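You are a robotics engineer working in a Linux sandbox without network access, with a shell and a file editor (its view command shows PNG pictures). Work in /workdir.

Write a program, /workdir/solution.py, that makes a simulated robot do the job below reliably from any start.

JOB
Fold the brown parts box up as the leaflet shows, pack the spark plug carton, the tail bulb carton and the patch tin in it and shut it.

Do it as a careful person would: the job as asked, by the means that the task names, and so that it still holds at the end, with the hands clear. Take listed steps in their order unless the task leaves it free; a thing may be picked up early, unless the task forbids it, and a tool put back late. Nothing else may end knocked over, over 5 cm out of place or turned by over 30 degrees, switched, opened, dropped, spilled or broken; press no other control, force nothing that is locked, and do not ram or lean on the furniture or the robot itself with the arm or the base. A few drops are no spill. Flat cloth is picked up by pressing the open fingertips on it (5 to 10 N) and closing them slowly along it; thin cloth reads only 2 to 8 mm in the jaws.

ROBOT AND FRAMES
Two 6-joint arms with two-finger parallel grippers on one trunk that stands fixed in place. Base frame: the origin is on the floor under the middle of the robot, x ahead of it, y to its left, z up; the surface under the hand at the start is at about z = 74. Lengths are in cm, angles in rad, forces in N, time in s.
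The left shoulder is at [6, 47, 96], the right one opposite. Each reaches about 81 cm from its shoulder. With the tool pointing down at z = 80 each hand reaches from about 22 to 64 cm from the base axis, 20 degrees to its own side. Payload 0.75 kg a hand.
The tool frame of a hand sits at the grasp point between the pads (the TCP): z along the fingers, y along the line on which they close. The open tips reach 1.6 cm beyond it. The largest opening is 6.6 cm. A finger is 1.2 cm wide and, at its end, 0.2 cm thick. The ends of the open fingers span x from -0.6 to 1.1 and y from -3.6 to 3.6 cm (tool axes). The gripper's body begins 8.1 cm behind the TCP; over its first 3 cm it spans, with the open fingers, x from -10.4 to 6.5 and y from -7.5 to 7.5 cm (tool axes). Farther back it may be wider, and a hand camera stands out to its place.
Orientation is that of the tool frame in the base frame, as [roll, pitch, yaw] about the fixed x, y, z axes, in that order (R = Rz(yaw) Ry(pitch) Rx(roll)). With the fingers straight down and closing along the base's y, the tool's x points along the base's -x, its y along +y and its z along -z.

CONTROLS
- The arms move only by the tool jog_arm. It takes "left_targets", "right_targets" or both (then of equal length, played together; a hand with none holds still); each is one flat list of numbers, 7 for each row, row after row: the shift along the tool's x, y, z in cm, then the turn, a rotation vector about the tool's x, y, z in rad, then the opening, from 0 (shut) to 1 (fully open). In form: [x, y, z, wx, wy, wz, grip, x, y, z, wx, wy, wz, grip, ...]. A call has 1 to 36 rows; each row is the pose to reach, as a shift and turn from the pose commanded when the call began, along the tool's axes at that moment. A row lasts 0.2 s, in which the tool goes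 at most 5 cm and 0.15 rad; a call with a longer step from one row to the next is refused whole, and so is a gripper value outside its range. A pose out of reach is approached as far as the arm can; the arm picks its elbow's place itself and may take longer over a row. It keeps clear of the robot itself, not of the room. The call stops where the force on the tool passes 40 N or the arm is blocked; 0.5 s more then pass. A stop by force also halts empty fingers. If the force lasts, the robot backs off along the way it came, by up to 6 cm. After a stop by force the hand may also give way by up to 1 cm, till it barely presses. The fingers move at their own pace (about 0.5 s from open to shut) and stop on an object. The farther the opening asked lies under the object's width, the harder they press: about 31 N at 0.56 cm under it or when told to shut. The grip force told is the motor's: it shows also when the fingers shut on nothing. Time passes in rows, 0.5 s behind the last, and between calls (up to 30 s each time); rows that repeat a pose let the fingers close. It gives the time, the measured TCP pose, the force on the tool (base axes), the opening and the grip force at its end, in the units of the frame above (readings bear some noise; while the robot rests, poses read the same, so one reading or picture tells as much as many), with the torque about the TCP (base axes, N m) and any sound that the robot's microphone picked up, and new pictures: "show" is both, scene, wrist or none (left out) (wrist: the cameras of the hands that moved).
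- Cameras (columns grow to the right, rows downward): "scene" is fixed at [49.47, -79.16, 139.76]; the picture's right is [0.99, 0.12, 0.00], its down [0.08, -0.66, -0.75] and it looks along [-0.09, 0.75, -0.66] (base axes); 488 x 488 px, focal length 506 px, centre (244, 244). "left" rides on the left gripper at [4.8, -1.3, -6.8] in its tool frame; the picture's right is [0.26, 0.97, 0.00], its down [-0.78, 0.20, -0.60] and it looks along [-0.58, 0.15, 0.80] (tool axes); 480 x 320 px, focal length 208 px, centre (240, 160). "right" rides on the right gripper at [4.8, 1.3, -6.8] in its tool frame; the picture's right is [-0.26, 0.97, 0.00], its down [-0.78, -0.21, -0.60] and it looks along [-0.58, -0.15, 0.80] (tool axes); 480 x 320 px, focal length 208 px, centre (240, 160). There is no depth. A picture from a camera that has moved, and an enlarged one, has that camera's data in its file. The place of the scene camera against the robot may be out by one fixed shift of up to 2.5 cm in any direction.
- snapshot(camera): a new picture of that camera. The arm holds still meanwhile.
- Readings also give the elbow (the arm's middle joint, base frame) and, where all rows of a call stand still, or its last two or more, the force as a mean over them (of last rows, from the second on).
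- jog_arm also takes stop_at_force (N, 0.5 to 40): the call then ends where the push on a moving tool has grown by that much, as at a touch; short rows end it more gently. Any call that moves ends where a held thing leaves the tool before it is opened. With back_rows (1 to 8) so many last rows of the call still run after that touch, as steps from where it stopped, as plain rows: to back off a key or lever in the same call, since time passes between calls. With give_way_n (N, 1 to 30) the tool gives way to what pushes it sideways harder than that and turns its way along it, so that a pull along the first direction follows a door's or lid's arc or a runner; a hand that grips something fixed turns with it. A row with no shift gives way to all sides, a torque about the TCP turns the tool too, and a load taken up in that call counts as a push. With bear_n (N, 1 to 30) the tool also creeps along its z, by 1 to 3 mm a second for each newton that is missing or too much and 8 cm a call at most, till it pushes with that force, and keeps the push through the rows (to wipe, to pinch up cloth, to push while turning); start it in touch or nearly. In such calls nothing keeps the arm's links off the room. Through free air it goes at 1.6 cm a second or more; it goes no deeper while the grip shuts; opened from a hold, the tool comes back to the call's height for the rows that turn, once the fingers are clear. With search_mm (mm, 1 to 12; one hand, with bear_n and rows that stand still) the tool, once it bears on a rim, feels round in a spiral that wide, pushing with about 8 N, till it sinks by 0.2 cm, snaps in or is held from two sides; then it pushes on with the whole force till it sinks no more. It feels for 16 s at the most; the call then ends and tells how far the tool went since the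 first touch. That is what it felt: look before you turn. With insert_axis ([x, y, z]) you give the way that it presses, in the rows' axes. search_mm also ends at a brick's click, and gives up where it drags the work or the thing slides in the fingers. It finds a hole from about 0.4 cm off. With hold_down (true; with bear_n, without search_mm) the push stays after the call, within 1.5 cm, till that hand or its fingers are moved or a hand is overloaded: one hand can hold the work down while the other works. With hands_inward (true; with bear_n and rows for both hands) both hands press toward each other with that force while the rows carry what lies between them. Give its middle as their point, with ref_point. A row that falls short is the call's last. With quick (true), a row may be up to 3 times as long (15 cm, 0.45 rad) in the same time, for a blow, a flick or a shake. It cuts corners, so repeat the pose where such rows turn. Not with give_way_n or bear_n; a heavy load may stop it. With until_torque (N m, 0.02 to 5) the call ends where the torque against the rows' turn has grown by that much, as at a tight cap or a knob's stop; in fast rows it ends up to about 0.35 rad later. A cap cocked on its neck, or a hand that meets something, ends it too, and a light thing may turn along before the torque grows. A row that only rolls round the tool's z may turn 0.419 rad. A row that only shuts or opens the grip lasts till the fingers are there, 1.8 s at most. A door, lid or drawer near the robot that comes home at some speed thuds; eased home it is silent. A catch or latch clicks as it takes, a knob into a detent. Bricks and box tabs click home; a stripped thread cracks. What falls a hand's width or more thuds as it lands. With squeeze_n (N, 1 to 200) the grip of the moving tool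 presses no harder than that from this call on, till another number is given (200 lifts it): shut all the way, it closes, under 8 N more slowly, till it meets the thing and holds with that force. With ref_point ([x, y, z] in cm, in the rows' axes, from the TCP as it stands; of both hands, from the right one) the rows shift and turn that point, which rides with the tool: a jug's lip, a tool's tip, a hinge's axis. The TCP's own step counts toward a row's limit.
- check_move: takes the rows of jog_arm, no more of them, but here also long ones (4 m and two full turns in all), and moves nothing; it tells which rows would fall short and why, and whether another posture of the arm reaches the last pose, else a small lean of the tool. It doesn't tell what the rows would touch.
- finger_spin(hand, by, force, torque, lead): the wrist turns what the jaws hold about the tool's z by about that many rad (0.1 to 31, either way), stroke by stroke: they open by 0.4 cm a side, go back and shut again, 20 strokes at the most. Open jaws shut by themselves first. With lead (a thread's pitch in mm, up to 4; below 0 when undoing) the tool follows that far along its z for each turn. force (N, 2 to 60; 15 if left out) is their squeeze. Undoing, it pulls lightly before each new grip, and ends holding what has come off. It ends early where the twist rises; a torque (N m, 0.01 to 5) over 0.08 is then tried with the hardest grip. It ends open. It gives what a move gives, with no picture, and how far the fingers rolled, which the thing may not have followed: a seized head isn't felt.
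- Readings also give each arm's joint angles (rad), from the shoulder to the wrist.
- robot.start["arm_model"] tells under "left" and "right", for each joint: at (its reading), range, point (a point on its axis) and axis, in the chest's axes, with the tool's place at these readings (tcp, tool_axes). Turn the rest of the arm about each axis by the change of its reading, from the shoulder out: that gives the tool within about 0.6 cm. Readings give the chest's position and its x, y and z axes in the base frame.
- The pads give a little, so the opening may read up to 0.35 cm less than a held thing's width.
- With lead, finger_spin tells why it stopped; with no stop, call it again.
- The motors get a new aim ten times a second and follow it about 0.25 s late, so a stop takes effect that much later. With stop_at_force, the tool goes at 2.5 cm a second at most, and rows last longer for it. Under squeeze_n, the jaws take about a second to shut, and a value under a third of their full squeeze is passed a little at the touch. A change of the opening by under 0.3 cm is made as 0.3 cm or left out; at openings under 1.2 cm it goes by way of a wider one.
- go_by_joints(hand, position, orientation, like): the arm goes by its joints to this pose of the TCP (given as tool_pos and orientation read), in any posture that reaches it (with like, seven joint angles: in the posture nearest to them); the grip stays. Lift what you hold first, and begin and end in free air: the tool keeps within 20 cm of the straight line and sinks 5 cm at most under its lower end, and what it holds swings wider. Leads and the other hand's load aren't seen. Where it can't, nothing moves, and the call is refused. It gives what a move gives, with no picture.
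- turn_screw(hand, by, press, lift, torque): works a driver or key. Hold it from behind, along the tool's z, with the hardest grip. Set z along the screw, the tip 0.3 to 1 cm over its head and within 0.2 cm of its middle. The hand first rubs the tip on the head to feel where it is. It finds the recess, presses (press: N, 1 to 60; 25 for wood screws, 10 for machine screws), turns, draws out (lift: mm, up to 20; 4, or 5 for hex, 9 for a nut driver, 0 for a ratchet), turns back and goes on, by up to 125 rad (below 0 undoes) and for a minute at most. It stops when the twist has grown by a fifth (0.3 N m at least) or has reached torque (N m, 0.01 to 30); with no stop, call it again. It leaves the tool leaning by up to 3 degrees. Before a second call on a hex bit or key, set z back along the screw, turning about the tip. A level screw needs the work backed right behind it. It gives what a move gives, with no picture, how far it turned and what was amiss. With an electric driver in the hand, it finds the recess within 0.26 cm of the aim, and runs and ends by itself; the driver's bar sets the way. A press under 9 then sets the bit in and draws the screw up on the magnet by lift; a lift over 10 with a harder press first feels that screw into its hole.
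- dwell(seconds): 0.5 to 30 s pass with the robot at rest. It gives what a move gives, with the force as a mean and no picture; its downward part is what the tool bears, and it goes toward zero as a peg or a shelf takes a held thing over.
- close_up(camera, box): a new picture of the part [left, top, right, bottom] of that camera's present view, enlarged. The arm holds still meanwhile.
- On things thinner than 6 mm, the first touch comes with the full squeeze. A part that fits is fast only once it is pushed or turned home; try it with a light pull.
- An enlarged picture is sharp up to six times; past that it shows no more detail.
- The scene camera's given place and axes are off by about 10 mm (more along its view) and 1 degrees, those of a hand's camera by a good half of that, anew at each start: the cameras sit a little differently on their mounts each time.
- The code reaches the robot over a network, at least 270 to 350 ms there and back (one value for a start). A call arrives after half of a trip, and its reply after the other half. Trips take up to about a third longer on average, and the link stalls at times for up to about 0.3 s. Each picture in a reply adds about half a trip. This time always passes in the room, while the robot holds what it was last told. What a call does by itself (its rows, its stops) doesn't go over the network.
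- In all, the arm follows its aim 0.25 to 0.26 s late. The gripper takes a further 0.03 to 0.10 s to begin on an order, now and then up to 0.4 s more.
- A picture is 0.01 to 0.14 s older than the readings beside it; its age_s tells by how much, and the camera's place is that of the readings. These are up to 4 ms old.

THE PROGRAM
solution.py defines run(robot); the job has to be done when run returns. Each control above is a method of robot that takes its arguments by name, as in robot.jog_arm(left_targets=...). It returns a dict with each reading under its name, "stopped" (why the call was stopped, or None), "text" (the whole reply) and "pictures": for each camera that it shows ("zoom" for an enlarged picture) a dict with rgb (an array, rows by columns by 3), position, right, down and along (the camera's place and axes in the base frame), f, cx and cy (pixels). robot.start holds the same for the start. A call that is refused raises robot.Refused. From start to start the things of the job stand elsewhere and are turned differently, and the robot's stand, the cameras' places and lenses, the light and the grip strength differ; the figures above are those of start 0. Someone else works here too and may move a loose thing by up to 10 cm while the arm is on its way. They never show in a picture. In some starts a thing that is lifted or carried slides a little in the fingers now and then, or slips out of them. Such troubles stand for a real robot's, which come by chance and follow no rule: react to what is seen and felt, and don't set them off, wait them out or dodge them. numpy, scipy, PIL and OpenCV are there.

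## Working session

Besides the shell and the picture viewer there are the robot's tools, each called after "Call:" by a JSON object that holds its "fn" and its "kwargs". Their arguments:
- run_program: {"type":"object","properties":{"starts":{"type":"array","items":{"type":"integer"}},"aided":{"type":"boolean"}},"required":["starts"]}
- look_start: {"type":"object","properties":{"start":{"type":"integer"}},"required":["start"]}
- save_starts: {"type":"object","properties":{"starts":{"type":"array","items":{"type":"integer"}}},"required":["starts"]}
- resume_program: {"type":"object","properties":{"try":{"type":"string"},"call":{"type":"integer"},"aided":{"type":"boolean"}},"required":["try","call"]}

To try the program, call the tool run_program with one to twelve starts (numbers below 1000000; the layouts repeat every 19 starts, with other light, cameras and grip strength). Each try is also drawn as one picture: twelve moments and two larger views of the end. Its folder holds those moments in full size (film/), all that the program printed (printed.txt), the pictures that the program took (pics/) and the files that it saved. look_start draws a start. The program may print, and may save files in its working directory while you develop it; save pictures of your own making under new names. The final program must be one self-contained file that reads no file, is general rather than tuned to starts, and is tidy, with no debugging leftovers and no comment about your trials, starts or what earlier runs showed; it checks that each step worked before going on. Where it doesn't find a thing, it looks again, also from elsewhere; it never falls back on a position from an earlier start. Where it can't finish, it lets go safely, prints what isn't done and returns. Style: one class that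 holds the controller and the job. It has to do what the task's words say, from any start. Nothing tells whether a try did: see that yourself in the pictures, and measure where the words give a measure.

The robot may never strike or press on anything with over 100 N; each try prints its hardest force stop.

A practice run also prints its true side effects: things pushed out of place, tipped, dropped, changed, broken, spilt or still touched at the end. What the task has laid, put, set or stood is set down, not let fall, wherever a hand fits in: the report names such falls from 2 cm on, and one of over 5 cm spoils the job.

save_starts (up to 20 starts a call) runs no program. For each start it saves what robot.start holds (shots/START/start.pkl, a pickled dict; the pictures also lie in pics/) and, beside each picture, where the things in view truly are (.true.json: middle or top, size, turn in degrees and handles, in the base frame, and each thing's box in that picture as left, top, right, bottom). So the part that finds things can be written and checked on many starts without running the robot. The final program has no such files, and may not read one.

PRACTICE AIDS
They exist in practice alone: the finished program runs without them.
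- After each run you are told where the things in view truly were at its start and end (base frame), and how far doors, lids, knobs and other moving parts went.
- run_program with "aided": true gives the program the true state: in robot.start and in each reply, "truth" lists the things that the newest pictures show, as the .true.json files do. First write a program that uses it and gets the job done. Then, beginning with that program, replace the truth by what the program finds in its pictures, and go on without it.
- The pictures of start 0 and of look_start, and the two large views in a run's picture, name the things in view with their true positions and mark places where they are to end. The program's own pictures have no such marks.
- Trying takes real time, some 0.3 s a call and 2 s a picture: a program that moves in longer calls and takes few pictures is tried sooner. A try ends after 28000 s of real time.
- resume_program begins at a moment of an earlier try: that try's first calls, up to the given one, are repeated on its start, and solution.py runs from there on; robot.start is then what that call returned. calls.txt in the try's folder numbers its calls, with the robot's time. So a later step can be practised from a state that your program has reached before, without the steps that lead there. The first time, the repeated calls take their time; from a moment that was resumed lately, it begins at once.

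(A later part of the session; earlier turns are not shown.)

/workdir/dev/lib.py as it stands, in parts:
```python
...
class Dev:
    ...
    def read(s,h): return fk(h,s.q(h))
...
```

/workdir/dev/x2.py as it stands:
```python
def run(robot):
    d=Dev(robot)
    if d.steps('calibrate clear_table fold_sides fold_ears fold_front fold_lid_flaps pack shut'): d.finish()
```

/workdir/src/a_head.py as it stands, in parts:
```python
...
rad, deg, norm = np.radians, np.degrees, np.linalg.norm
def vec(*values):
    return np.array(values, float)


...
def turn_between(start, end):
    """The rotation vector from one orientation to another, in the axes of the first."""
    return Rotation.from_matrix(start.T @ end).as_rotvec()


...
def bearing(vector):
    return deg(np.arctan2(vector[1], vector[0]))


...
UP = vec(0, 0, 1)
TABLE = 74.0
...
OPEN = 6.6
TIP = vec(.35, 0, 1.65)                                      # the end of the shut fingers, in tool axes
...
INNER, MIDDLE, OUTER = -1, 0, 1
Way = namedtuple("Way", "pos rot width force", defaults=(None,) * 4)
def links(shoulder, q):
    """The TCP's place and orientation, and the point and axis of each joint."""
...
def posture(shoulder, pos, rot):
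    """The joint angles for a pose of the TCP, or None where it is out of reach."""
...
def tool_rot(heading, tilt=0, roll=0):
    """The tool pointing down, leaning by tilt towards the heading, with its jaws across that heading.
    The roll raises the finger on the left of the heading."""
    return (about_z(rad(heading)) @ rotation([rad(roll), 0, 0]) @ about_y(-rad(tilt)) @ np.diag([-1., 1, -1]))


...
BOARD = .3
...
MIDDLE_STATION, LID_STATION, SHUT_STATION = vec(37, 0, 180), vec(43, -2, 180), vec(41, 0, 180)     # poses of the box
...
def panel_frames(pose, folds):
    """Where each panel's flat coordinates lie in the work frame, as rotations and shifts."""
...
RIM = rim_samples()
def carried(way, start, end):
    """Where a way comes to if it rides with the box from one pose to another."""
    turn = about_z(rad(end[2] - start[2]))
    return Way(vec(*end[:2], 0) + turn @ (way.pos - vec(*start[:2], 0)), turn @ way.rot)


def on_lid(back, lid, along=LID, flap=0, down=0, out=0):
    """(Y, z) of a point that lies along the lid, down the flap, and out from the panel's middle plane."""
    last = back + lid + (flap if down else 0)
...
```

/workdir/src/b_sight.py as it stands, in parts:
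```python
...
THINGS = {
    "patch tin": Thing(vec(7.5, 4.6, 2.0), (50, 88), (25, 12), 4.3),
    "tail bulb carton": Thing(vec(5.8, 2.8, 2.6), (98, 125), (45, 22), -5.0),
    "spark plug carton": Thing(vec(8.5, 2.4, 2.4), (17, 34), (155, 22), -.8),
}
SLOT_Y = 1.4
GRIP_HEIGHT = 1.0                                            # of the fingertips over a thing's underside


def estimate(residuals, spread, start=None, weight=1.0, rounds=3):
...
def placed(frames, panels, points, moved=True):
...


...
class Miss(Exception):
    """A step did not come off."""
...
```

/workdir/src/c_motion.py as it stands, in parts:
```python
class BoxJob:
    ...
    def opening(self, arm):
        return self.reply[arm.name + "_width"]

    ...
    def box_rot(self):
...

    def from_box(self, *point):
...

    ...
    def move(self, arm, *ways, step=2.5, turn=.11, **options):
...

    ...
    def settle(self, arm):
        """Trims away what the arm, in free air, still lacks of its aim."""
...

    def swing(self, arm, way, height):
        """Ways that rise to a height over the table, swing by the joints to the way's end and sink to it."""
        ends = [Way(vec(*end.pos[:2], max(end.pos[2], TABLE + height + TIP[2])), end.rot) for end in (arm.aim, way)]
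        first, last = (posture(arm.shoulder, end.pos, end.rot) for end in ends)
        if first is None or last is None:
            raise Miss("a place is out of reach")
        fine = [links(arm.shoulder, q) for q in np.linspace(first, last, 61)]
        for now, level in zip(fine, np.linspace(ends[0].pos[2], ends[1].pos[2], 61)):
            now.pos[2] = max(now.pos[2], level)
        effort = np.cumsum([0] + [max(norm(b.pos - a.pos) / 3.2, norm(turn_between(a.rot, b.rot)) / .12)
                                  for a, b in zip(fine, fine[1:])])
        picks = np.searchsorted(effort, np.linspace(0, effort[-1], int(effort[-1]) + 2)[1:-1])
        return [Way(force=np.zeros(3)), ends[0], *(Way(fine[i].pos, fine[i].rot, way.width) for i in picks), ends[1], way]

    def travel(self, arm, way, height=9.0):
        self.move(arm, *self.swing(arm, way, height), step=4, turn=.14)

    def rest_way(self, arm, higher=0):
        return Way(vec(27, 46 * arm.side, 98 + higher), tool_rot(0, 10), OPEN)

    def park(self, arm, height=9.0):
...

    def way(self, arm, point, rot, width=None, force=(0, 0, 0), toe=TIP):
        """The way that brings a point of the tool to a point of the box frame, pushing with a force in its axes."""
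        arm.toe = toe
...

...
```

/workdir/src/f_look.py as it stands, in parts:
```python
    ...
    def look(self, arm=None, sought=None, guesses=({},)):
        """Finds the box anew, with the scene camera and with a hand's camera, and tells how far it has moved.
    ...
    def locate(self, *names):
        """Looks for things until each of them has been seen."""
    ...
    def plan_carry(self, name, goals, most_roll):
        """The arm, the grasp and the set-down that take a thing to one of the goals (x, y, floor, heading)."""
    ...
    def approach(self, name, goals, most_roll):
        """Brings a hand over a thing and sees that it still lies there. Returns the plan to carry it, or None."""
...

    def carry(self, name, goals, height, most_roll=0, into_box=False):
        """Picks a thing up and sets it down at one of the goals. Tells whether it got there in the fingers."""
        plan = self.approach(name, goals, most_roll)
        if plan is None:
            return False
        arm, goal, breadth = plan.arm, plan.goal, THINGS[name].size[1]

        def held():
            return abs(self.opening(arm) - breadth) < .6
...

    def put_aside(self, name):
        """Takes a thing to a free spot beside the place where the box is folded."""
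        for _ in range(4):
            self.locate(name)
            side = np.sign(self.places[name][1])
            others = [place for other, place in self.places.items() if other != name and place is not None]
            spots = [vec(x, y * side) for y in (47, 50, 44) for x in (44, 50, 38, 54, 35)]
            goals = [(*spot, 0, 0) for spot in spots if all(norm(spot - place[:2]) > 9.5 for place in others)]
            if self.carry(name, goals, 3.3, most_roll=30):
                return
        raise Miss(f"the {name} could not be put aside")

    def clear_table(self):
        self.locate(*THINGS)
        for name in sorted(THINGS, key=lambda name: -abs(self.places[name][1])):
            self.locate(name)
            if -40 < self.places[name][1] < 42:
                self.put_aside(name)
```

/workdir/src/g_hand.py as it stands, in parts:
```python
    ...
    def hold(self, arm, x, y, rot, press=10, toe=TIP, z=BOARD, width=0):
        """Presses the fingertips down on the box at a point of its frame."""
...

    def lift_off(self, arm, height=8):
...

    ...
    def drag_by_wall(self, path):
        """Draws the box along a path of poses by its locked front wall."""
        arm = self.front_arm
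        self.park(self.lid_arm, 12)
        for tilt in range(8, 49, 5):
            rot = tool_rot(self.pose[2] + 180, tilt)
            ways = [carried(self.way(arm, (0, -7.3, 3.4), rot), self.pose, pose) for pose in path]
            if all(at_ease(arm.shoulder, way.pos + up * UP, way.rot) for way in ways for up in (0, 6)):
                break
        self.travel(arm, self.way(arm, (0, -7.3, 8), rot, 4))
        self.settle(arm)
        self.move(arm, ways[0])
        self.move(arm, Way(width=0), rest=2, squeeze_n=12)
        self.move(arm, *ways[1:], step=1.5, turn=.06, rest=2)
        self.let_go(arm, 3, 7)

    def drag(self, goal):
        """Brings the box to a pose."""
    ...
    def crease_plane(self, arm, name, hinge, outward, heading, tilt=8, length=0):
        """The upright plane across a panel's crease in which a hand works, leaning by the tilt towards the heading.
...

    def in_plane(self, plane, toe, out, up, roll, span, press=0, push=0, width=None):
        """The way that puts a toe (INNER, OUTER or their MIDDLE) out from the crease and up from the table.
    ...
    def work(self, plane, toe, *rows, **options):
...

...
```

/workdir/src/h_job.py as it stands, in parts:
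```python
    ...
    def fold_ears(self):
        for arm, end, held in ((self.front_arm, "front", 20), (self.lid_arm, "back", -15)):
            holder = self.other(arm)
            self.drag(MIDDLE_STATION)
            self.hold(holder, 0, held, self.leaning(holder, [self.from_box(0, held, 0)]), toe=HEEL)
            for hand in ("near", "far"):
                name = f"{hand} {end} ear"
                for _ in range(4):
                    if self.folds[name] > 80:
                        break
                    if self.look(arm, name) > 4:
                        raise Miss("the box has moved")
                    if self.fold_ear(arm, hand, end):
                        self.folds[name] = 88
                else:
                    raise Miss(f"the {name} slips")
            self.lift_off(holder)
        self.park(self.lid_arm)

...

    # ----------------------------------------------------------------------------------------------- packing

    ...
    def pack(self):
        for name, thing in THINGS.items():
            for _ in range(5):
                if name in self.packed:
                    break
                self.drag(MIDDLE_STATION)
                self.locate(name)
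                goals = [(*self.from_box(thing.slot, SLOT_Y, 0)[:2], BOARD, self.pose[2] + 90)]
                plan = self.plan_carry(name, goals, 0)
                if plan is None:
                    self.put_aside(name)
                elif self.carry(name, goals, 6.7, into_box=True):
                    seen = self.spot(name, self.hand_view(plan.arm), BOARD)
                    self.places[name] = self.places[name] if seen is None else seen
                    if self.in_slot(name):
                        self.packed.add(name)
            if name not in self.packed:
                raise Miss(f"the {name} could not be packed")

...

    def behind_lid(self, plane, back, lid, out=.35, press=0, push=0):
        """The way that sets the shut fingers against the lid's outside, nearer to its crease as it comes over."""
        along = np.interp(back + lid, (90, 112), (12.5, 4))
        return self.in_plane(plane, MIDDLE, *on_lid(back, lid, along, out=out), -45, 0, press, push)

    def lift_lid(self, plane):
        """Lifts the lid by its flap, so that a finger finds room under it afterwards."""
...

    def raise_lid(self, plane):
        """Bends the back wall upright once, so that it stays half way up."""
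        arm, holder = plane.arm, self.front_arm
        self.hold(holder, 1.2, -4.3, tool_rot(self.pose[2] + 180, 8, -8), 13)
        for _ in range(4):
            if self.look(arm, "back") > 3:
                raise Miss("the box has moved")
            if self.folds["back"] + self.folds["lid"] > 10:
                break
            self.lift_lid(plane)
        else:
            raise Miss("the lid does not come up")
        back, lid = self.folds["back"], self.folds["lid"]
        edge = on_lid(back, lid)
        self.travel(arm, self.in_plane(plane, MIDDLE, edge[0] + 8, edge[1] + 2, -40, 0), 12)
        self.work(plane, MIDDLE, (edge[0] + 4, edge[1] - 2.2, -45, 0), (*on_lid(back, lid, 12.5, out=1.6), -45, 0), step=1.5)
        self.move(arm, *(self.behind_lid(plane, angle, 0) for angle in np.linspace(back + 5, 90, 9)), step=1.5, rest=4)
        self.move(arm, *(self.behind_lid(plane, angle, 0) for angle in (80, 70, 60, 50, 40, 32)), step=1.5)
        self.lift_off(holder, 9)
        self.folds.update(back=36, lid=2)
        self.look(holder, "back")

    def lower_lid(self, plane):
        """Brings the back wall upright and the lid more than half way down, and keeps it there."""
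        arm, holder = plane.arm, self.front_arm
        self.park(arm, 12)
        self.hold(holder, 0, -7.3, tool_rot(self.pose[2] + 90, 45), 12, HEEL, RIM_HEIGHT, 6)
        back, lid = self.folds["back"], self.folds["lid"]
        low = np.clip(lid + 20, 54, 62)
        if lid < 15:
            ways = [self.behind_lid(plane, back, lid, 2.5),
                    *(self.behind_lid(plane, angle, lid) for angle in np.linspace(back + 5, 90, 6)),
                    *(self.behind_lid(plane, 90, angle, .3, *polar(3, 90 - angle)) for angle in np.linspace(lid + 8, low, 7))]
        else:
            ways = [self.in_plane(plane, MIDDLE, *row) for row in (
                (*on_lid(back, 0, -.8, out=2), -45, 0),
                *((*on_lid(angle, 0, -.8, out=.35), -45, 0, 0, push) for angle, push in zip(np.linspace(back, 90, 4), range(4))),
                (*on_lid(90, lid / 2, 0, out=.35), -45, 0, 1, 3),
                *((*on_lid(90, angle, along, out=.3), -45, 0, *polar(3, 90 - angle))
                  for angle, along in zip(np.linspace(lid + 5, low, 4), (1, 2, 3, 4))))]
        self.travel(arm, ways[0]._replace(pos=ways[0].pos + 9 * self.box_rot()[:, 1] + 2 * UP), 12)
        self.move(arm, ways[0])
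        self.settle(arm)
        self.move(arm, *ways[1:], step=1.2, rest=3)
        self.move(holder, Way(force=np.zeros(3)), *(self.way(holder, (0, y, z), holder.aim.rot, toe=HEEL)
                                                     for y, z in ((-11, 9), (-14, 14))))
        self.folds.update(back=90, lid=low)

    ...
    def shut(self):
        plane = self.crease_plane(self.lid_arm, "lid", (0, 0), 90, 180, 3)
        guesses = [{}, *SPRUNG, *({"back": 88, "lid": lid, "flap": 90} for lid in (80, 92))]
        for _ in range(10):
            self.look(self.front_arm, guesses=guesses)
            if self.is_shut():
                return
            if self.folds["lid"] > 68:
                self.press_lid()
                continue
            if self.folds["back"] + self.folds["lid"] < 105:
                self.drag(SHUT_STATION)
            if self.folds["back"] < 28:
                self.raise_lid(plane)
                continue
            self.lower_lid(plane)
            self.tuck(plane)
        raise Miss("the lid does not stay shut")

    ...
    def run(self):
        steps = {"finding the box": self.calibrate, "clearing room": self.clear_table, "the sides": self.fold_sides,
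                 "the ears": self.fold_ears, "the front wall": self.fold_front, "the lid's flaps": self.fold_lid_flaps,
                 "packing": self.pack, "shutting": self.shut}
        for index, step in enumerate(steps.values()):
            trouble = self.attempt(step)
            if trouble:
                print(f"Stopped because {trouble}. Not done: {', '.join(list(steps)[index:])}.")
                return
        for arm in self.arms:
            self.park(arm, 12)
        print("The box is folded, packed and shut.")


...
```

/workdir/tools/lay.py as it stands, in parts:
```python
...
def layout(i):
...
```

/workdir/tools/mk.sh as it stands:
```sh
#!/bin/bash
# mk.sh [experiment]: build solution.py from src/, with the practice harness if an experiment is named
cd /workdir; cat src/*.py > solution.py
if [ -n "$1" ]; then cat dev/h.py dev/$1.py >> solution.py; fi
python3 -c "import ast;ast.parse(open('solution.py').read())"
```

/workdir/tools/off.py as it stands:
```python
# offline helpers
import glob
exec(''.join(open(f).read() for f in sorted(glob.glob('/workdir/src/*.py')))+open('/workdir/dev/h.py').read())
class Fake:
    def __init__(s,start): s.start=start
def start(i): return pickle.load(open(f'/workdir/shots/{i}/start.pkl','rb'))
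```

View /tmp/m1.png

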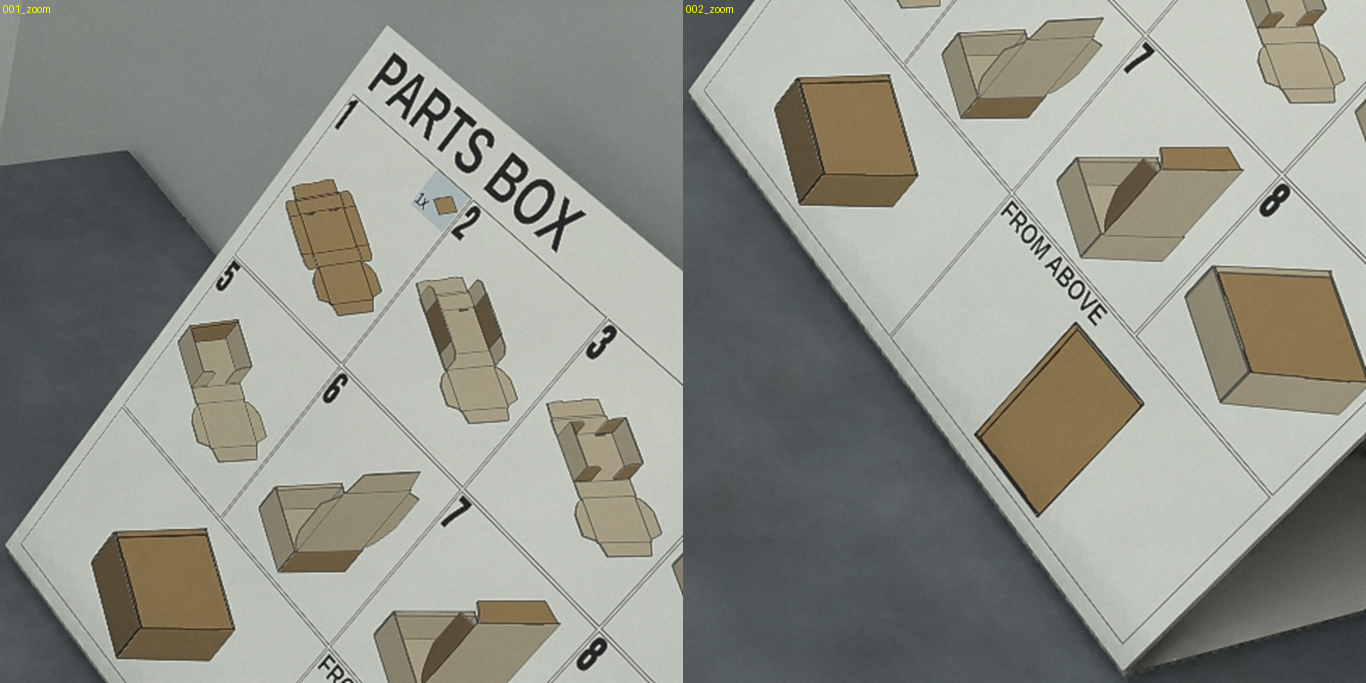

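```bash
cd /workdir; python3 - <<'EOF'
s=open('src/c_motion.py').read()
a=s.index('    def swing'); b=s.index('    def travel')
s=s[:a]+'''    def swing(self, arm, way, height):
        """Ways that rise to a height over the table, swing by the joints, clear of the box, and sink to the way's end."""
        rim = placed(panel_frames(self.pose, self.folds), RIM.panel, RIM.point)

        def raised(pos, level):
            slope = rim[:, 2] + 2.8 - 1.2 * (norm(rim[:, :2] - pos[:2], axis=1) - 7).clip(0)
            return vec(*pos[:2], max(pos[2], level, slope.max() + TIP[2]))

        ends = [Way(raised(end.pos, TABLE + height + TIP[2]), end.rot) for end in (arm.aim, way)]
        first, last = (posture(arm.shoulder, end.pos, end.rot) for end in ends)
        if first is None or last is None:
            raise Miss("a place is out of reach")
        fine = [links(arm.shoulder, q) for q in np.linspace(first, last, 61)]
        fine = [Way(raised(now.pos, TABLE + height + TIP[2]), now.rot, way.width) for now in fine]
        effort = np.cumsum([0] + [max(norm(b.pos - a.pos) / 3.2, norm(turn_between(a.rot, b.rot)) / .12)
                                  for a, b in zip(fine, fine[1:])])
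        picks = np.searchsorted(effort, np.linspace(0, effort[-1], int(effort[-1]) + 2)[1:-1])
        return [Way(force=np.zeros(3)), ends[0], *(fine[pick] for pick in picks), ends[1], way]

'''+s[b:]
open('src/c_motion.py','w').write(s)

s=open('src/f_look.py').read()
a=s.index('    def carry'); b=s.index('    def put_aside')
s=s[:a]+'''    def carry(self, name, goals, most_roll=0, into_box=False):
        """Picks a thing up and sets it down at one of the goals. Tells whether it got there in the fingers."""
        plan = self.approach(name, goals, most_roll)
        if plan is None:
            return False
        arm, goal, breadth = plan.arm, plan.goal, THINGS[name].size[1]

        def held():
            return abs(self.opening(arm) - breadth) < .6

        def hover(way, height):
            self.move(arm, *self.swing(arm, Way(way.pos + height * UP, way.rot), CARRY_HEIGHT + GRIP_HEIGHT))

        def set_down(way, height):
            self.move(arm, Way(way.pos + height * UP, way.rot))
            self.settle(arm)
            self.move(arm, Way(way.pos + UP), Way(way.pos - .1 * UP), step=.8, rest=2)
            if held():
                self.places[name] = vec(*(way.pos + way.rot @ TIP)[:2], bearing(way.rot[:, 1]) + 90)

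        self.move(arm, Way(plan.grasp.pos + 2.6 * UP, plan.grasp.rot, min(OPEN, breadth + 2.6)))
        self.settle(arm)
        self.move(arm, plan.grasp, step=1)
        self.move(arm, Way(width=0), rest=3, squeeze_n=7)
        self.places[name], height = None, 6.7 if into_box else CARRY_HEIGHT
        try:
            if held():
                hover(goal, height)
            if held() and into_box:
                before = self.pose
                self.look(arm)
                goal = carried(goal, before, self.pose)
            if held():
                set_down(goal, height)
        except Miss:
            hover(plan.grasp, CARRY_HEIGHT)
            set_down(plan.grasp, CARRY_HEIGHT)
            raise
        finally:
            self.move(arm, Way(width=breadth + .9), rest=3)
            self.move(arm, Way(vec(*arm.aim.pos[:2], max(arm.aim.pos[2], TABLE + 11))), step=1.5)
        return self.places[name] is not None

'''+s[b:]
s=s.replace("self.carry(name, goals, 3.3, most_roll=30)","self.carry(name, goals, most_roll=30)")
open('src/f_look.py','w').write(s)
s=open('src/b_sight.py').read()
s=s.replace("# of the fingertips over a thing's underside\n","# of the fingertips over a thing's underside\nCARRY_HEIGHT = 3.5                                           # of that underside over the table\n")
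open('src/b_sight.py','w').write(s)

s=open('src/h_job.py').read()
s=s.replace("self.carry(name, goals, 6.7, into_box=True)","self.carry(name, goals, into_box=True)")
a=s.index('    def behind_lid'); b=s.index('    def lower_lid')
block=s[a:b]; s=s[:a]+s[b:]
block=block[:block.index('    def raise_lid')]+'''    def raise_back(self):
        """Bends the back wall upright once, so that it stays part of the way up."""
        holder, arm = self.arms
        plane = self.crease_plane(arm, "lid", (0, 0), 90, 180, 3)
        self.drag(SHUT_STATION)
        self.hold(holder, 1.2, -4.3, tool_rot(self.pose[2] + 180, 8, -8), 13)
        for _ in range(6):
            if self.look(holder, "back") > 3:
                raise Miss("the box has moved")
            back, lid = self.folds["back"], self.folds["lid"]
            if back > 26:
                self.lift_off(holder, 9)
                return
            if back + lid < 10:
                self.lift_lid(plane)
                continue
            edge = on_lid(back, lid)
            self.travel(arm, self.in_plane(plane, MIDDLE, edge[0] + 8, edge[1] + 2, -40, 0))
            self.work(plane, MIDDLE, (edge[0] + 4, edge[1] - 2.2, -45, 0), (*on_lid(back, lid, 12.5, out=1.6), -45, 0), step=1.5)
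            self.move(arm, *(self.behind_lid(plane, angle, 0) for angle in np.linspace(back + 5, 90, 9)), step=1.5, rest=4)
            self.move(arm, *(self.behind_lid(plane, angle, 0) for angle in (80, 70, 60, 50, 40, 30)),
                      self.in_plane(plane, MIDDLE, 31, 8, -45, 0), step=1.5)
            self.folds.update(back=34, lid=2)
        raise Miss("the back wall does not come up")

'''
a=s.index('    # ----------------------------------------------------------------------------------------------- packing')
s=s[:a]+block+s[a:]
s=s.replace('''            if self.folds["back"] < 28:
                self.raise_lid(plane)
                continue
''','''            if self.folds["back"] < 20:
                self.raise_back()
''')
s=s.replace('''"the lid's flaps": self.fold_lid_flaps,
                 "packing"''','''"the lid's flaps": self.fold_lid_flaps,
                 "the back wall": self.raise_back, "packing"''')
s=s.replace("        self.park(arm, 12)\n        self.hold(holder, 0, -7.3","        self.hold(holder, 0, -7.3")
s=s.replace("""ways[0].pos + 9 * self.box_rot()[:, 1] + 2 * UP), 12)""","""ways[0].pos + 10 * self.box_rot()[:, 1] + 2 * UP))""")
open('src/h_job.py','w').write(s)
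s=open('src/g_hand.py').read()
s=s.replace("self.park(self.lid_arm, 12)","self.park(self.lid_arm)")
open('src/g_hand.py','w').write(s)
EOF
sed -i 's/fold_lid_flaps pack/fold_lid_flaps raise_back pack/' dev/x2.py; sed -n '/def lower_lid/,/def back_box/p' src/h_job.py | head -8;  cd /tmp && python3 /workdir/tools/mock.py 'range(19)' 'clear_table fold_sides fold_ears fold_front fold_lid_flaps raise_back pack shut' | sed 's/.*shut; //' | cut -c1-400
```

```text
    def lower_lid(self, plane):
        """Brings the back wall upright and the lid more than half way down, and keeps it there."""
        arm, holder = plane.arm, self.front_arm
        self.hold(holder, 0, -7.3, tool_rot(self.pose[2] + 90, 45), 12, HEEL, RIM_HEIGHT, 6)
        back, lid = self.folds["back"], self.folds["lid"]
        low = np.clip(lid + 20, 54, 62)
        if lid < 15:
            ways = [self.behind_lid(plane, back, lid, 2.5),
0 t=936 calls 323 looks 46 0 [] 
1 t=936 calls 323 looks 46 0 [] 
2 t=946 calls 324 looks 46 0 [] 
3 t=966 calls 333 looks 46 0 [] 
29 clear_table; 91 fold_sides; 136 fold_ears; 174 fold_front; 240 fold_lid_flaps; 262 raise_back; 326 WITHDRAW the tail bulb carton could not be packed; 374 WITHDRAW the tail bulb carton could not be packed; 422 WITHDRAW the tail bulb carton could not be packed; 425 FAILED pack the tail bulb carton could not be packed 
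4 t=1097 calls 425 looks 40 0 [] 
5 t=941 calls 324 looks 46 2 [('', 'right', array([ 29.,  -1., 105.]), array([1.11, 0.66, 0.63, 0.  , 1.88, 1.11]), np.float64(0.0))] 
29 clear_table; 91 fold_sides; 136 fold_ears; 174 fold_front; 240 fold_lid_flaps; 262 raise_back; 326 WITHDRAW the tail bulb carton could not be packed; 374 WITHDRAW the tail bulb carton could not be packed; 422 WITHDRAW the tail bulb carton could not be packed; 425 FAILED pack the tail bulb carton could not be packed 
6 t=1101 calls 425 looks 40 0 [] 
20 clear_table; 82 fold_sides; 127 fold_ears; 165 fold_front; 231 fold_lid_flaps; 253 raise_back; 317 WITHDRAW the tail bulb carton could not be packed; 365 WITHDRAW the tail bulb carton could not be packed; 413 WITHDRAW the tail bulb carton could not be packed; 416 FAILED pack the tail bulb carton could not be packed 
7 t=1078 calls 416 looks 40 0 [] 
8 t=936 calls 323 looks 46 0 [] 
9 t=942 calls 324 looks 46 0 [] 
10 t=967 calls 334 looks 46 0 [] 
11 t=897 calls 305 looks 45 0 [] 
12 t=964 calls 333 looks 46 0 [] 
13 t=923 calls 315 looks 46 0 [] 
14 t=965 calls 333 looks 46 0 [] 
15 t=962 calls 334 looks 46 0 [] 
29 clear_table; 91 fold_sides; 136 fold_ears; 174 fold_front; 240 fold_lid_flaps; 262 raise_back; 326 WITHDRAW the tail bulb carton could not be packed; 374 WITHDRAW the tail bulb carton could not be packed; 422 WITHDRAW the tail bulb carton could not be packed; 425 FAILED pack the tail bulb carton could not be packed 
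16 t=1101 calls 425 looks 40 0 [] 
29 clear_table; 91 fold_sides; 136 fold_ears; 174 fold_front; 240 fold_lid_flaps; 262 raise_back; 326 WITHDRAW the tail bulb carton could not be packed; 374 WITHDRAW the tail bulb carton could not be packed; 422 WITHDRAW the tail bulb carton could not be packed; 425 FAILED pack the tail bulb carton could not be packed 
17 t=1099 calls 425 looks 40 0 [] 
18 t=946 calls 324 looks 46 0 [] 
```

```bash
cd /tmp; cat > /workdir/tools/p1.py <<'EOF'
_n=__name__; __name__='x'
exec(open('/workdir/tools/lay.py').read())
d,it=layout(11)
for st in ((37,0,180),(38,1,180),(39,1,180),(41,0,180),(38.4,1.4,184),(38.4,-1,176),(35.6,-1,176)):
    d.pose=vec(*st); out=''
    for name,th in THINGS.items():
        goals=[(*d.from_box(th.slot,SLOT_Y,0)[:2],BOARD,d.pose[2]+90)]; out+=' | '+name[:5]
        for y in (47,-47):
            out+=' '
            for x in (35,38,44,50,54):
                d.places[name]=vec(x,y,0); p=d.plan_carry(name,goals,0)
                out+='--- ' if p is None else '%3.0f '%deg(np.arccos(-p.grasp.rot[2,2]))
    print(st,out)
for i in (4,6,7,16,17): print(layout(i)[1])
EOF
python3 /workdir/tools/p1.py
```

```text
(37, 0, 180)  | patch   5  10  10  10  10    5  10  10  10  10  | tail  --- --- ---  15  15  ---  10  10  10  10  | spark   5  10  10  10  10    5  10  10  10  10 
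(38, 1, 180)  | patch   5  10  10  10  10    5  10  10  10  10  | tail  --- --- ---  15  15  --- --- ---  15  15  | spark   5  10  10  10  10    5  10  10  10  10 
(39, 1, 180)  | patch   5  10  10  10  10    5  10  10  10  10  | tail  --- --- ---  15  15  --- --- ---  15  15  | spark ---  10  10  10  10    5  10  10  10  10 
(41, 0, 180)  | patch   5  10  10  10  10    5  10  10  10  10  | tail  --- --- --- --- ---  --- --- ---  15  15  | spark --- --- ---  15  15    5  10  10  10  10 
(38.4, 1.4, 184)  | patch   5  10  10  10  10    5  10  10  10  10  | tail  --- --- ---  15  15  --- --- ---  15  15  | spark   5  10  10  10  10    5  10  10  10  10 
(38.4, -1, 176)  | patch   5  10  10  10  10    5  10  10  10  10  | tail  --- --- --- --- ---    5  10  10  10  10  | spark ---  10  10  10  10    5  10  10  10  10 
(35.6, -1, 176)  | patch   5  10  10  10  10    5  10  10  10  10  | tail  --- --- ---  15  15    5  10  10  10  10  | spark   5  10  10  10  10    5  10  10  10  10 
{'patch tin': array([  54.6,  -27.5, -180. ]), 'tail bulb carton': array([ 43.3,  35.3, -34. ]), 'spark plug carton': array([33.9, 34.6, 39. ])}
{'patch tin': array([  50.1,  -28.6, -137. ]), 'tail bulb carton': array([57.8, 36.1, 88. ]), 'spark plug carton': array([37.5, 33.4, 68. ])}
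{'patch tin': array([ 42.4, -25.3, -12. ]), 'tail bulb carton': array([59.4, 38.6, 76. ]), 'spark plug carton': array([32.6, 51.9, 81. ])}
{'patch tin': array([ 58.2, -23.3, 128. ]), 'tail bulb carton': array([ 61.4,  39.3, -46. ]), 'spark plug carton': array([  65.5,   31.8, -155. ])}
{'patch tin': array([ 33.7, -30.9, 126. ]), 'tail bulb carton': array([ 46.8,  35.1, -47. ]), 'spark plug carton': array([32.5, 31.2, 96. ])}
```

```bash
cd /workdir; python3 - <<'EOF'
s=open('src/h_job.py').read()
s=s.replace('''        for name, thing in THINGS.items():
            for _ in range(5):
                if name in self.packed:
                    break
                self.drag(MIDDLE_STATION)
                self.locate(name)
                goals = [(*self.from_box(thing.slot, SLOT_Y, 0)[:2], BOARD, self.pose[2] + 90)]
''','''        self.locate(*THINGS)
        for name in sorted(THINGS, key=lambda name: self.places[name][1]):
            for _ in range(5):
                if name in self.packed:
                    break
                self.locate(name)
                self.drag(MIDDLE_STATION + (0, 4 * np.sign(self.places[name][1]), 0))
                goals = [(*self.from_box(THINGS[name].slot, SLOT_Y, 0)[:2], BOARD, self.pose[2] + 90)]
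''')
open('src/h_job.py','w').write(s)
EOF
cd /tmp && python3 /workdir/tools/mock.py 'range(19)' 'clear_table fold_sides fold_ears fold_front fold_lid_flaps raise_back pack shut' | sed 's/.*shut; //' | cut -c1-200; cd /workdir; tools/mk.sh x2
```

```text
0 t=948 calls 327 looks 47 0 [] 
1 t=947 calls 326 looks 47 0 [] 
2 t=958 calls 330 looks 47 0 [] 
3 t=977 calls 337 looks 47 0 [] 
4 t=974 calls 337 looks 47 0 [] 
5 t=955 calls 329 looks 47 2 [('', 'right', array([ 29.,  -1., 105.]), array([1.11, 0.66, 0.63, 0.  , 1.88, 1.11]), np.float64(0.0))] 
6 t=978 calls 337 looks 47 0 [] 
7 t=961 calls 330 looks 47 0 [] 
8 t=947 calls 327 looks 47 0 [] 
9 t=955 calls 329 looks 47 0 [] 
10 t=978 calls 340 looks 47 0 [] 
11 t=908 calls 310 looks 46 0 [] 
12 t=975 calls 338 looks 47 0 [] 
13 t=937 calls 321 looks 47 0 [] 
14 t=975 calls 338 looks 47 0 [] 
15 t=974 calls 338 looks 47 0 [] 
16 t=978 calls 337 looks 47 0 [] 
17 t=976 calls 337 looks 47 0 [] 
18 t=958 calls 329 looks 47 0 [] 
```

Call:
{"fn": "run_program", "kwargs": {"starts": [0,1,2,3,4,5,6,7,8,9,10,12], "aided": true}}

```text
start 0: the program ran to its end; ended at 2314 s after 1003 calls; force stops 1, the hardest at 53 N; side effects: none; picture: runs/080_start0/film.png
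truly, at the start (base frame, cm): brown parts box middle [41.0, 0.4, 74.1], turned 140.0 degrees; spark plug carton middle [34.9, 30.4, 75.2], turned -156.0 degrees; brown parts box inside top [40.9, 0.3, 74.3], turned 140.0 degrees; tail bulb carton middle [50.9, 29.5, 75.3], turned -24.0 degrees; patch tin middle [48.5, -41.1, 75.0], turned -18.0 degrees; brown parts box back wall middle [34.4, -7.4, 74.1], turned to -0.0 degrees (shut 90.0, open 0.0); brown parts box lid middle [28.2, -14.9, 74.1], turned to -0.0 degrees (shut 90.0, open 0.0); brown parts box left back ear middle [43.9, -15.2, 74.1], turned to 0.0 degrees (shut 90.0, open 0.0); brown parts box left lid wing middle [36.6, -22.2, 74.1], turned to 0.0 degrees (shut 90.0, open 0.0); brown parts box right lid wing middle [19.5, -8.0, 74.1], turned to 0.0 degrees (shut 90.0, open 0.0); brown parts box right back ear middle [25.1, 0.4, 74.1], turned to 0.0 degrees (shut 90.0, open 0.0); brown parts box lid flap middle [22.3, -22.0, 74.1], turned to 0.0 degrees (shut 90.0, open 0.0); brown parts box right front ear middle [38.1, 16.1, 74.1], turned to -0.0 degrees (shut 90.0, open 0.0); brown parts box left side middle [50.4, -7.4, 74.1], turned to 0.0 degrees (shut 90.0, open 0.0); brown parts box right side middle [31.6, 8.3, 74.1], turned to 0.0 degrees (shut 90.0, open 0.0); brown parts box wall top middle [49.4, 10.5, 74.1], turned to -0.0 degrees (shut 90.0, open 0.0)
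truly, at the end (base frame, cm): brown parts box middle [39.9, 8.8, 74.2], turned -179.0 degrees; brown parts box right front ear middle [28.5, 18.8, 76.2], turned to -7.7 degrees (shut 90.0, open 0.0); brown parts box lid flap middle [40.3, -11.7, 90.4], turned to 52.9 degrees (shut 90.0, open 0.0); brown parts box wall top middle [39.8, 16.1, 79.3], turned to 82.2 degrees (shut 90.0, open 0.0); brown parts box front wall middle [39.8, 16.4, 76.7], turned to 89.5 degrees (shut 90.0, open 0.0); brown parts box inner wall middle [39.8, 15.7, 76.8], turned to 96.9 degrees (shut 90.0, open 0.0); brown parts box right lid wing middle [30.5, -6.4, 84.4], turned to 73.7 degrees (shut 90.0, open 0.0); brown parts box left front ear middle [46.5, 16.2, 76.7], turned to 89.6 degrees (shut 90.0, open 0.0); brown parts box lid middle [40.2, -7.4, 82.9], turned to 7.8 degrees (shut 90.0, open 0.0); brown parts box right side middle [29.0, 8.6, 76.4], turned to 61.0 degrees (shut 90.0, open 0.0)
truly, parts that move: brown parts box back wall turns from 90 (shut) to 0 (open) degrees: -0 at the start, -1.6 to 91.5 on the way, 51.4 at the end; brown parts box lid turns from 90 (shut) to 0 (open) degrees: -0 at the start, -0.5 to 23.6 on the way, 7.8 at the end; brown parts box left back ear turns from 90 (shut) to 0 (open) degrees: 0 at the start, -16.3 to 148.5 on the way, 86.7 at the end; brown parts box left lid wing turns from 90 (shut) to 0 (open) degrees: 0 at the start, 0 to 155 on the way, 90.1 at the end; brown parts box right lid wing turns from 90 (shut) to 0 (open) degrees: 0 at the start, 0 to 157.4 on the way, 73.7 at the end; brown parts box right back ear turns from 90 (shut) to 0 (open) degrees: 0 at the start, -23.7 to 150.9 on the way, 87.8 at the end; brown parts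 box lid flap turns from 90 (shut) to 0 (open) degrees: 0 at the start, 0 to 98.6 on the way, 52.9 at the end; brown parts box right front ear turns from 90 (shut) to 0 (open) degrees: -0 at the start, -23.8 to -0 on the way, -7.7 at the end
38 calibrate; 67 clear_table; 278 fold_sides; 340 fold_ears; 538 fold_front; 740 WITHDRAW the flap does not stay up; 842 fold_lid_flaps; 877 raise_back; 961 pack; 992 WITHDRAW the hand was stopped; 1001 shut; END back=51? lid=8 flap=53 ns=61 nfe=-8 nw=74 fw=90? box(39.9,8.8,181)t0

start 1: the program ran to its end; ended at 1802 s after 775 calls; force stops 1, the hardest at 40 N; side effects: none; picture: runs/080_start1/film.png
truly, at the start (base frame, cm): brown parts box middle [41.2, -0.1, 74.1], turned 144.0 degrees; spark plug carton middle [30.3, 32.7, 75.2], turned -140.0 degrees; brown parts box inside top [41.1, -0.2, 74.3], turned 144.0 degrees; tail bulb carton middle [44.2, 29.4, 75.3], turned 157.0 degrees; patch tin middle [42.1, -42.8, 75.0], turned -33.0 degrees; brown parts box back wall middle [35.2, -8.3, 74.1], turned to -0.0 degrees (shut 90.0, open 0.0); brown parts box lid middle [29.4, -16.1, 74.1], turned to -0.0 degrees (shut 90.0, open 0.0); brown parts box right front ear middle [37.5, 15.4, 74.1], turned to -0.0 degrees (shut 90.0, open 0.0); brown parts box left lid wing middle [38.2, -23.0, 74.1], turned to 0.0 degrees (shut 90.0, open 0.0); brown parts box right lid wing middle [20.2, -9.8, 74.1], turned to 0.0 degrees (shut 90.0, open 0.0); brown parts box left back ear middle [45.0, -15.5, 74.1], turned to 0.0 degrees (shut 90.0, open 0.0); brown parts box right back ear middle [25.4, -1.0, 74.1], turned to 0.0 degrees (shut 90.0, open 0.0); brown parts box lid flap middle [23.9, -23.6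, 74.1], turned to 0.0 degrees (shut 90.0, open 0.0); brown parts box right side middle [31.4, 7.2, 74.1], turned to 0.0 degrees (shut 90.0, open 0.0); brown parts box inner wall middle [50.7, 12.8, 74.1], turned to -0.0 degrees (shut 90.0, open 0.0); brown parts box wall top middle [49.0, 10.5, 74.1], turned to -0.0 degrees (shut 90.0, open 0.0)
truly, at the end (base frame, cm): brown parts box middle [40.8, -0.6, 74.1], turned 178.0 degrees; brown parts box inside top [40.8, -0.8, 74.3], turned 178.0 degrees; brown parts box right front ear middle [29.9, 10.0, 76.1], turned to -6.4 degrees (shut 90.0, open 0.0)
truly, parts that move: brown parts box back wall turns from 90 (shut) to 0 (open) degrees: -0 at the start, -1.3 to 90.7 on the way, 90.1 at the end; brown parts box lid turns from 90 (shut) to 0 (open) degrees: -0 at the start, -0.6 to 91.4 on the way, 91.4 at the end; brown parts box right front ear turns from 90 (shut) to 0 (open) degrees: -0 at the start, -19.2 to -0 on the way, -6.4 at the end; brown parts box left lid wing turns from 90 (shut) to 0 (open) degrees: 0 at the start, 0 to 153.1 on the way, 89.2 at the end; brown parts box right lid wing turns from 90 (shut) to 0 (open) degrees: 0 at the start, 0 to 170.1 on the way, 97 at the end; brown parts box left back ear turns from 90 (shut) to 0 (open) degrees: 0 at the start, -23.7 to 149.4 on the way, 89.6 at the end; brown parts box right back ear turns from 90 (shut) to 0 (open) degrees: 0 at the start, -19.1 to 170.3 on the way, 170.1 at the end; brown parts box lid flap turns from 90 (shut) to 0 (open) degrees: 0 at the start, 0 to 113.1 on the way, 88.8 at the end
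38 calibrate; 65 clear_table; 240 fold_sides; 304 fold_ears; 370 fold_front; 420 WITHDRAW the hand was stopped; 611 WITHDRAW the flap does not stay up; 624 fold_lid_flaps; 656 raise_back; 725 pack; 771 shut; END back=90? lid=91? flap=89? ns=58? nfe=-6 nbe=170? nw=97? fw=89? box(40.8,-0.6,178)t0

start 2: the program ran to its end; ended at 2165 s after 1018 calls; force stops 0; side effects: none; picture: runs/080_start2/film.png
truly, at the start (base frame, cm): brown parts box middle [46.4, 1.6, 74.1], turned 13.0 degrees; spark plug carton middle [28.2, 33.7, 75.2], turned 90.0 degrees; brown parts box inside top [46.3, 1.7, 74.3], turned 13.0 degrees; tail bulb carton middle [45.5, 43.5, 75.3], turned -152.0 degrees; patch tin middle [27.2, -21.5, 75.0], turned 177.0 degrees; brown parts box lid flap middle [39.8, 30.0, 74.1], turned to 0.0 degrees (shut 90.0, open 0.0); brown parts box left side middle [34.5, -1.2, 74.1], turned to 0.0 degrees (shut 90.0, open 0.0); brown parts box left back ear middle [32.2, 8.7, 74.1], turned to 0.0 degrees (shut 90.0, open 0.0); brown parts box left front ear middle [36.8, -11.2, 74.1], turned to -0.0 degrees (shut 90.0, open 0.0); brown parts box lid middle [41.9, 21.0, 74.1], turned to 0.0 degrees (shut 90.0, open 0.0); brown parts box left lid wing middle [30.9, 18.7, 74.1], turned to 0.0 degrees (shut 90.0, open 0.0); brown parts box right lid wing middle [52.7, 23.8, 74.1], turned to 0.0 degrees (shut 90.0, open 0.0); brown parts box back wall middle [44.1, 11.5, 74.1], turned to -0.0 degrees (shut 90.0, open 0.0); brown parts box front wall middle [48.7, -8.4, 74.1], turned to -0.0 degrees (shut 90.0, open 0.0); brown parts box wall top middle [49.4, -11.2, 74.1], turned to -0.0 degrees (shut 90.0, open 0.0); brown parts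 box inner wall middle [50.0, -14.0, 74.1], turned to -0.0 degrees (shut 90.0, open 0.0)
truly, at the end (base frame, cm): brown parts box middle [37.5, 1.2, 74.2], turned -1.0 degrees; spark plug carton middle [55.1, 46.6, 75.2], turned 180.0 degrees; brown parts box inside top [37.5, 1.4, 74.3], turned -1.0 degrees; tail bulb carton middle [45.5, 43.5, 75.3], turned -152.0 degrees; patch tin middle [44.1, -47.2, 75.0], turned -178.0 degrees; brown parts box lid flap middle [37.9, 30.4, 74.2], turned to 0.8 degrees (shut 90.0, open 0.0); brown parts box left lid wing middle [26.7, 21.6, 74.2], turned to 0.2 degrees (shut 90.0, open 0.0); brown parts box lid middle [37.8, 21.1, 74.1], turned to -0.0 degrees (shut 90.0, open 0.0); brown parts box right lid wing middle [49.0, 21.3, 74.2], turned to 0.1 degrees (shut 90.0, open 0.0); brown parts box left back ear middle [30.6, 8.8, 76.9], turned to 86.4 degrees (shut 90.0, open 0.0); brown parts box back wall middle [37.7, 11.4, 74.1], turned to -0.0 degrees (shut 90.0, open 0.0); brown parts box wall top middle [37.3, -9.7, 78.5], turned to 27.7 degrees (shut 90.0, open 0.0); brown parts box inner wall middle [37.4, -7.4, 79.8], turned to 76.8 degrees (shut 90.0, open 0.0)
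truly, parts that move: brown parts box lid flap turns from 90 (shut) to 0 (open) degrees: 0 at the start, 0 to 1.2 on the way, 0.8 at the end; brown parts box left side turns from 90 (shut) to 0 (open) degrees: 0 at the start, 0 to 144.7 on the way, 84.9 at the end; brown parts box left back ear turns from 90 (shut) to 0 (open) degrees: 0 at the start, -23.4 to 151 on the way, 86.4 at the end; brown parts box left front ear turns from 90 (shut) to 0 (open) degrees: -0 at the start, -23.5 to 151.4 on the way, 88 at the end; brown parts box lid turns from 90 (shut) to 0 (open) degrees: 0 at the start, -0.9 to 2.3 on the way, -0 at the end; brown parts box left lid wing turns from 90 (shut) to 0 (open) degrees: 0 at the start, 0 to 0.2 on the way, 0.2 at the end; brown parts box right lid wing turns from 90 (shut) to 0 (open) degrees: 0 at the start, 0 to 0.1 on the way, 0.1 at the end; brown parts box back wall turns from 90 (shut) to 0 (open) degrees: -0 at the start, -3.1 to 1 on the way, -0 at the end
38 calibrate; 65 clear_table; 265 fold_sides; 337 fold_ears; 554 WITHDRAW the front wall does not lock; 768 WITHDRAW the front wall does not lock; 1014 WITHDRAW the front wall does not lock; 1017 FAILED fold_front the front wall does not lock front=52? top=28 inner=77 ns=85? nfe=88? nbe=86 fs=86? ffe=87? fbe=85? box(37.5,-1.2,181)t0

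start 3: the program ran to its end; ended at 1582 s after 666 calls; force stops 0; side effects: none; picture: runs/080_start3/film.png
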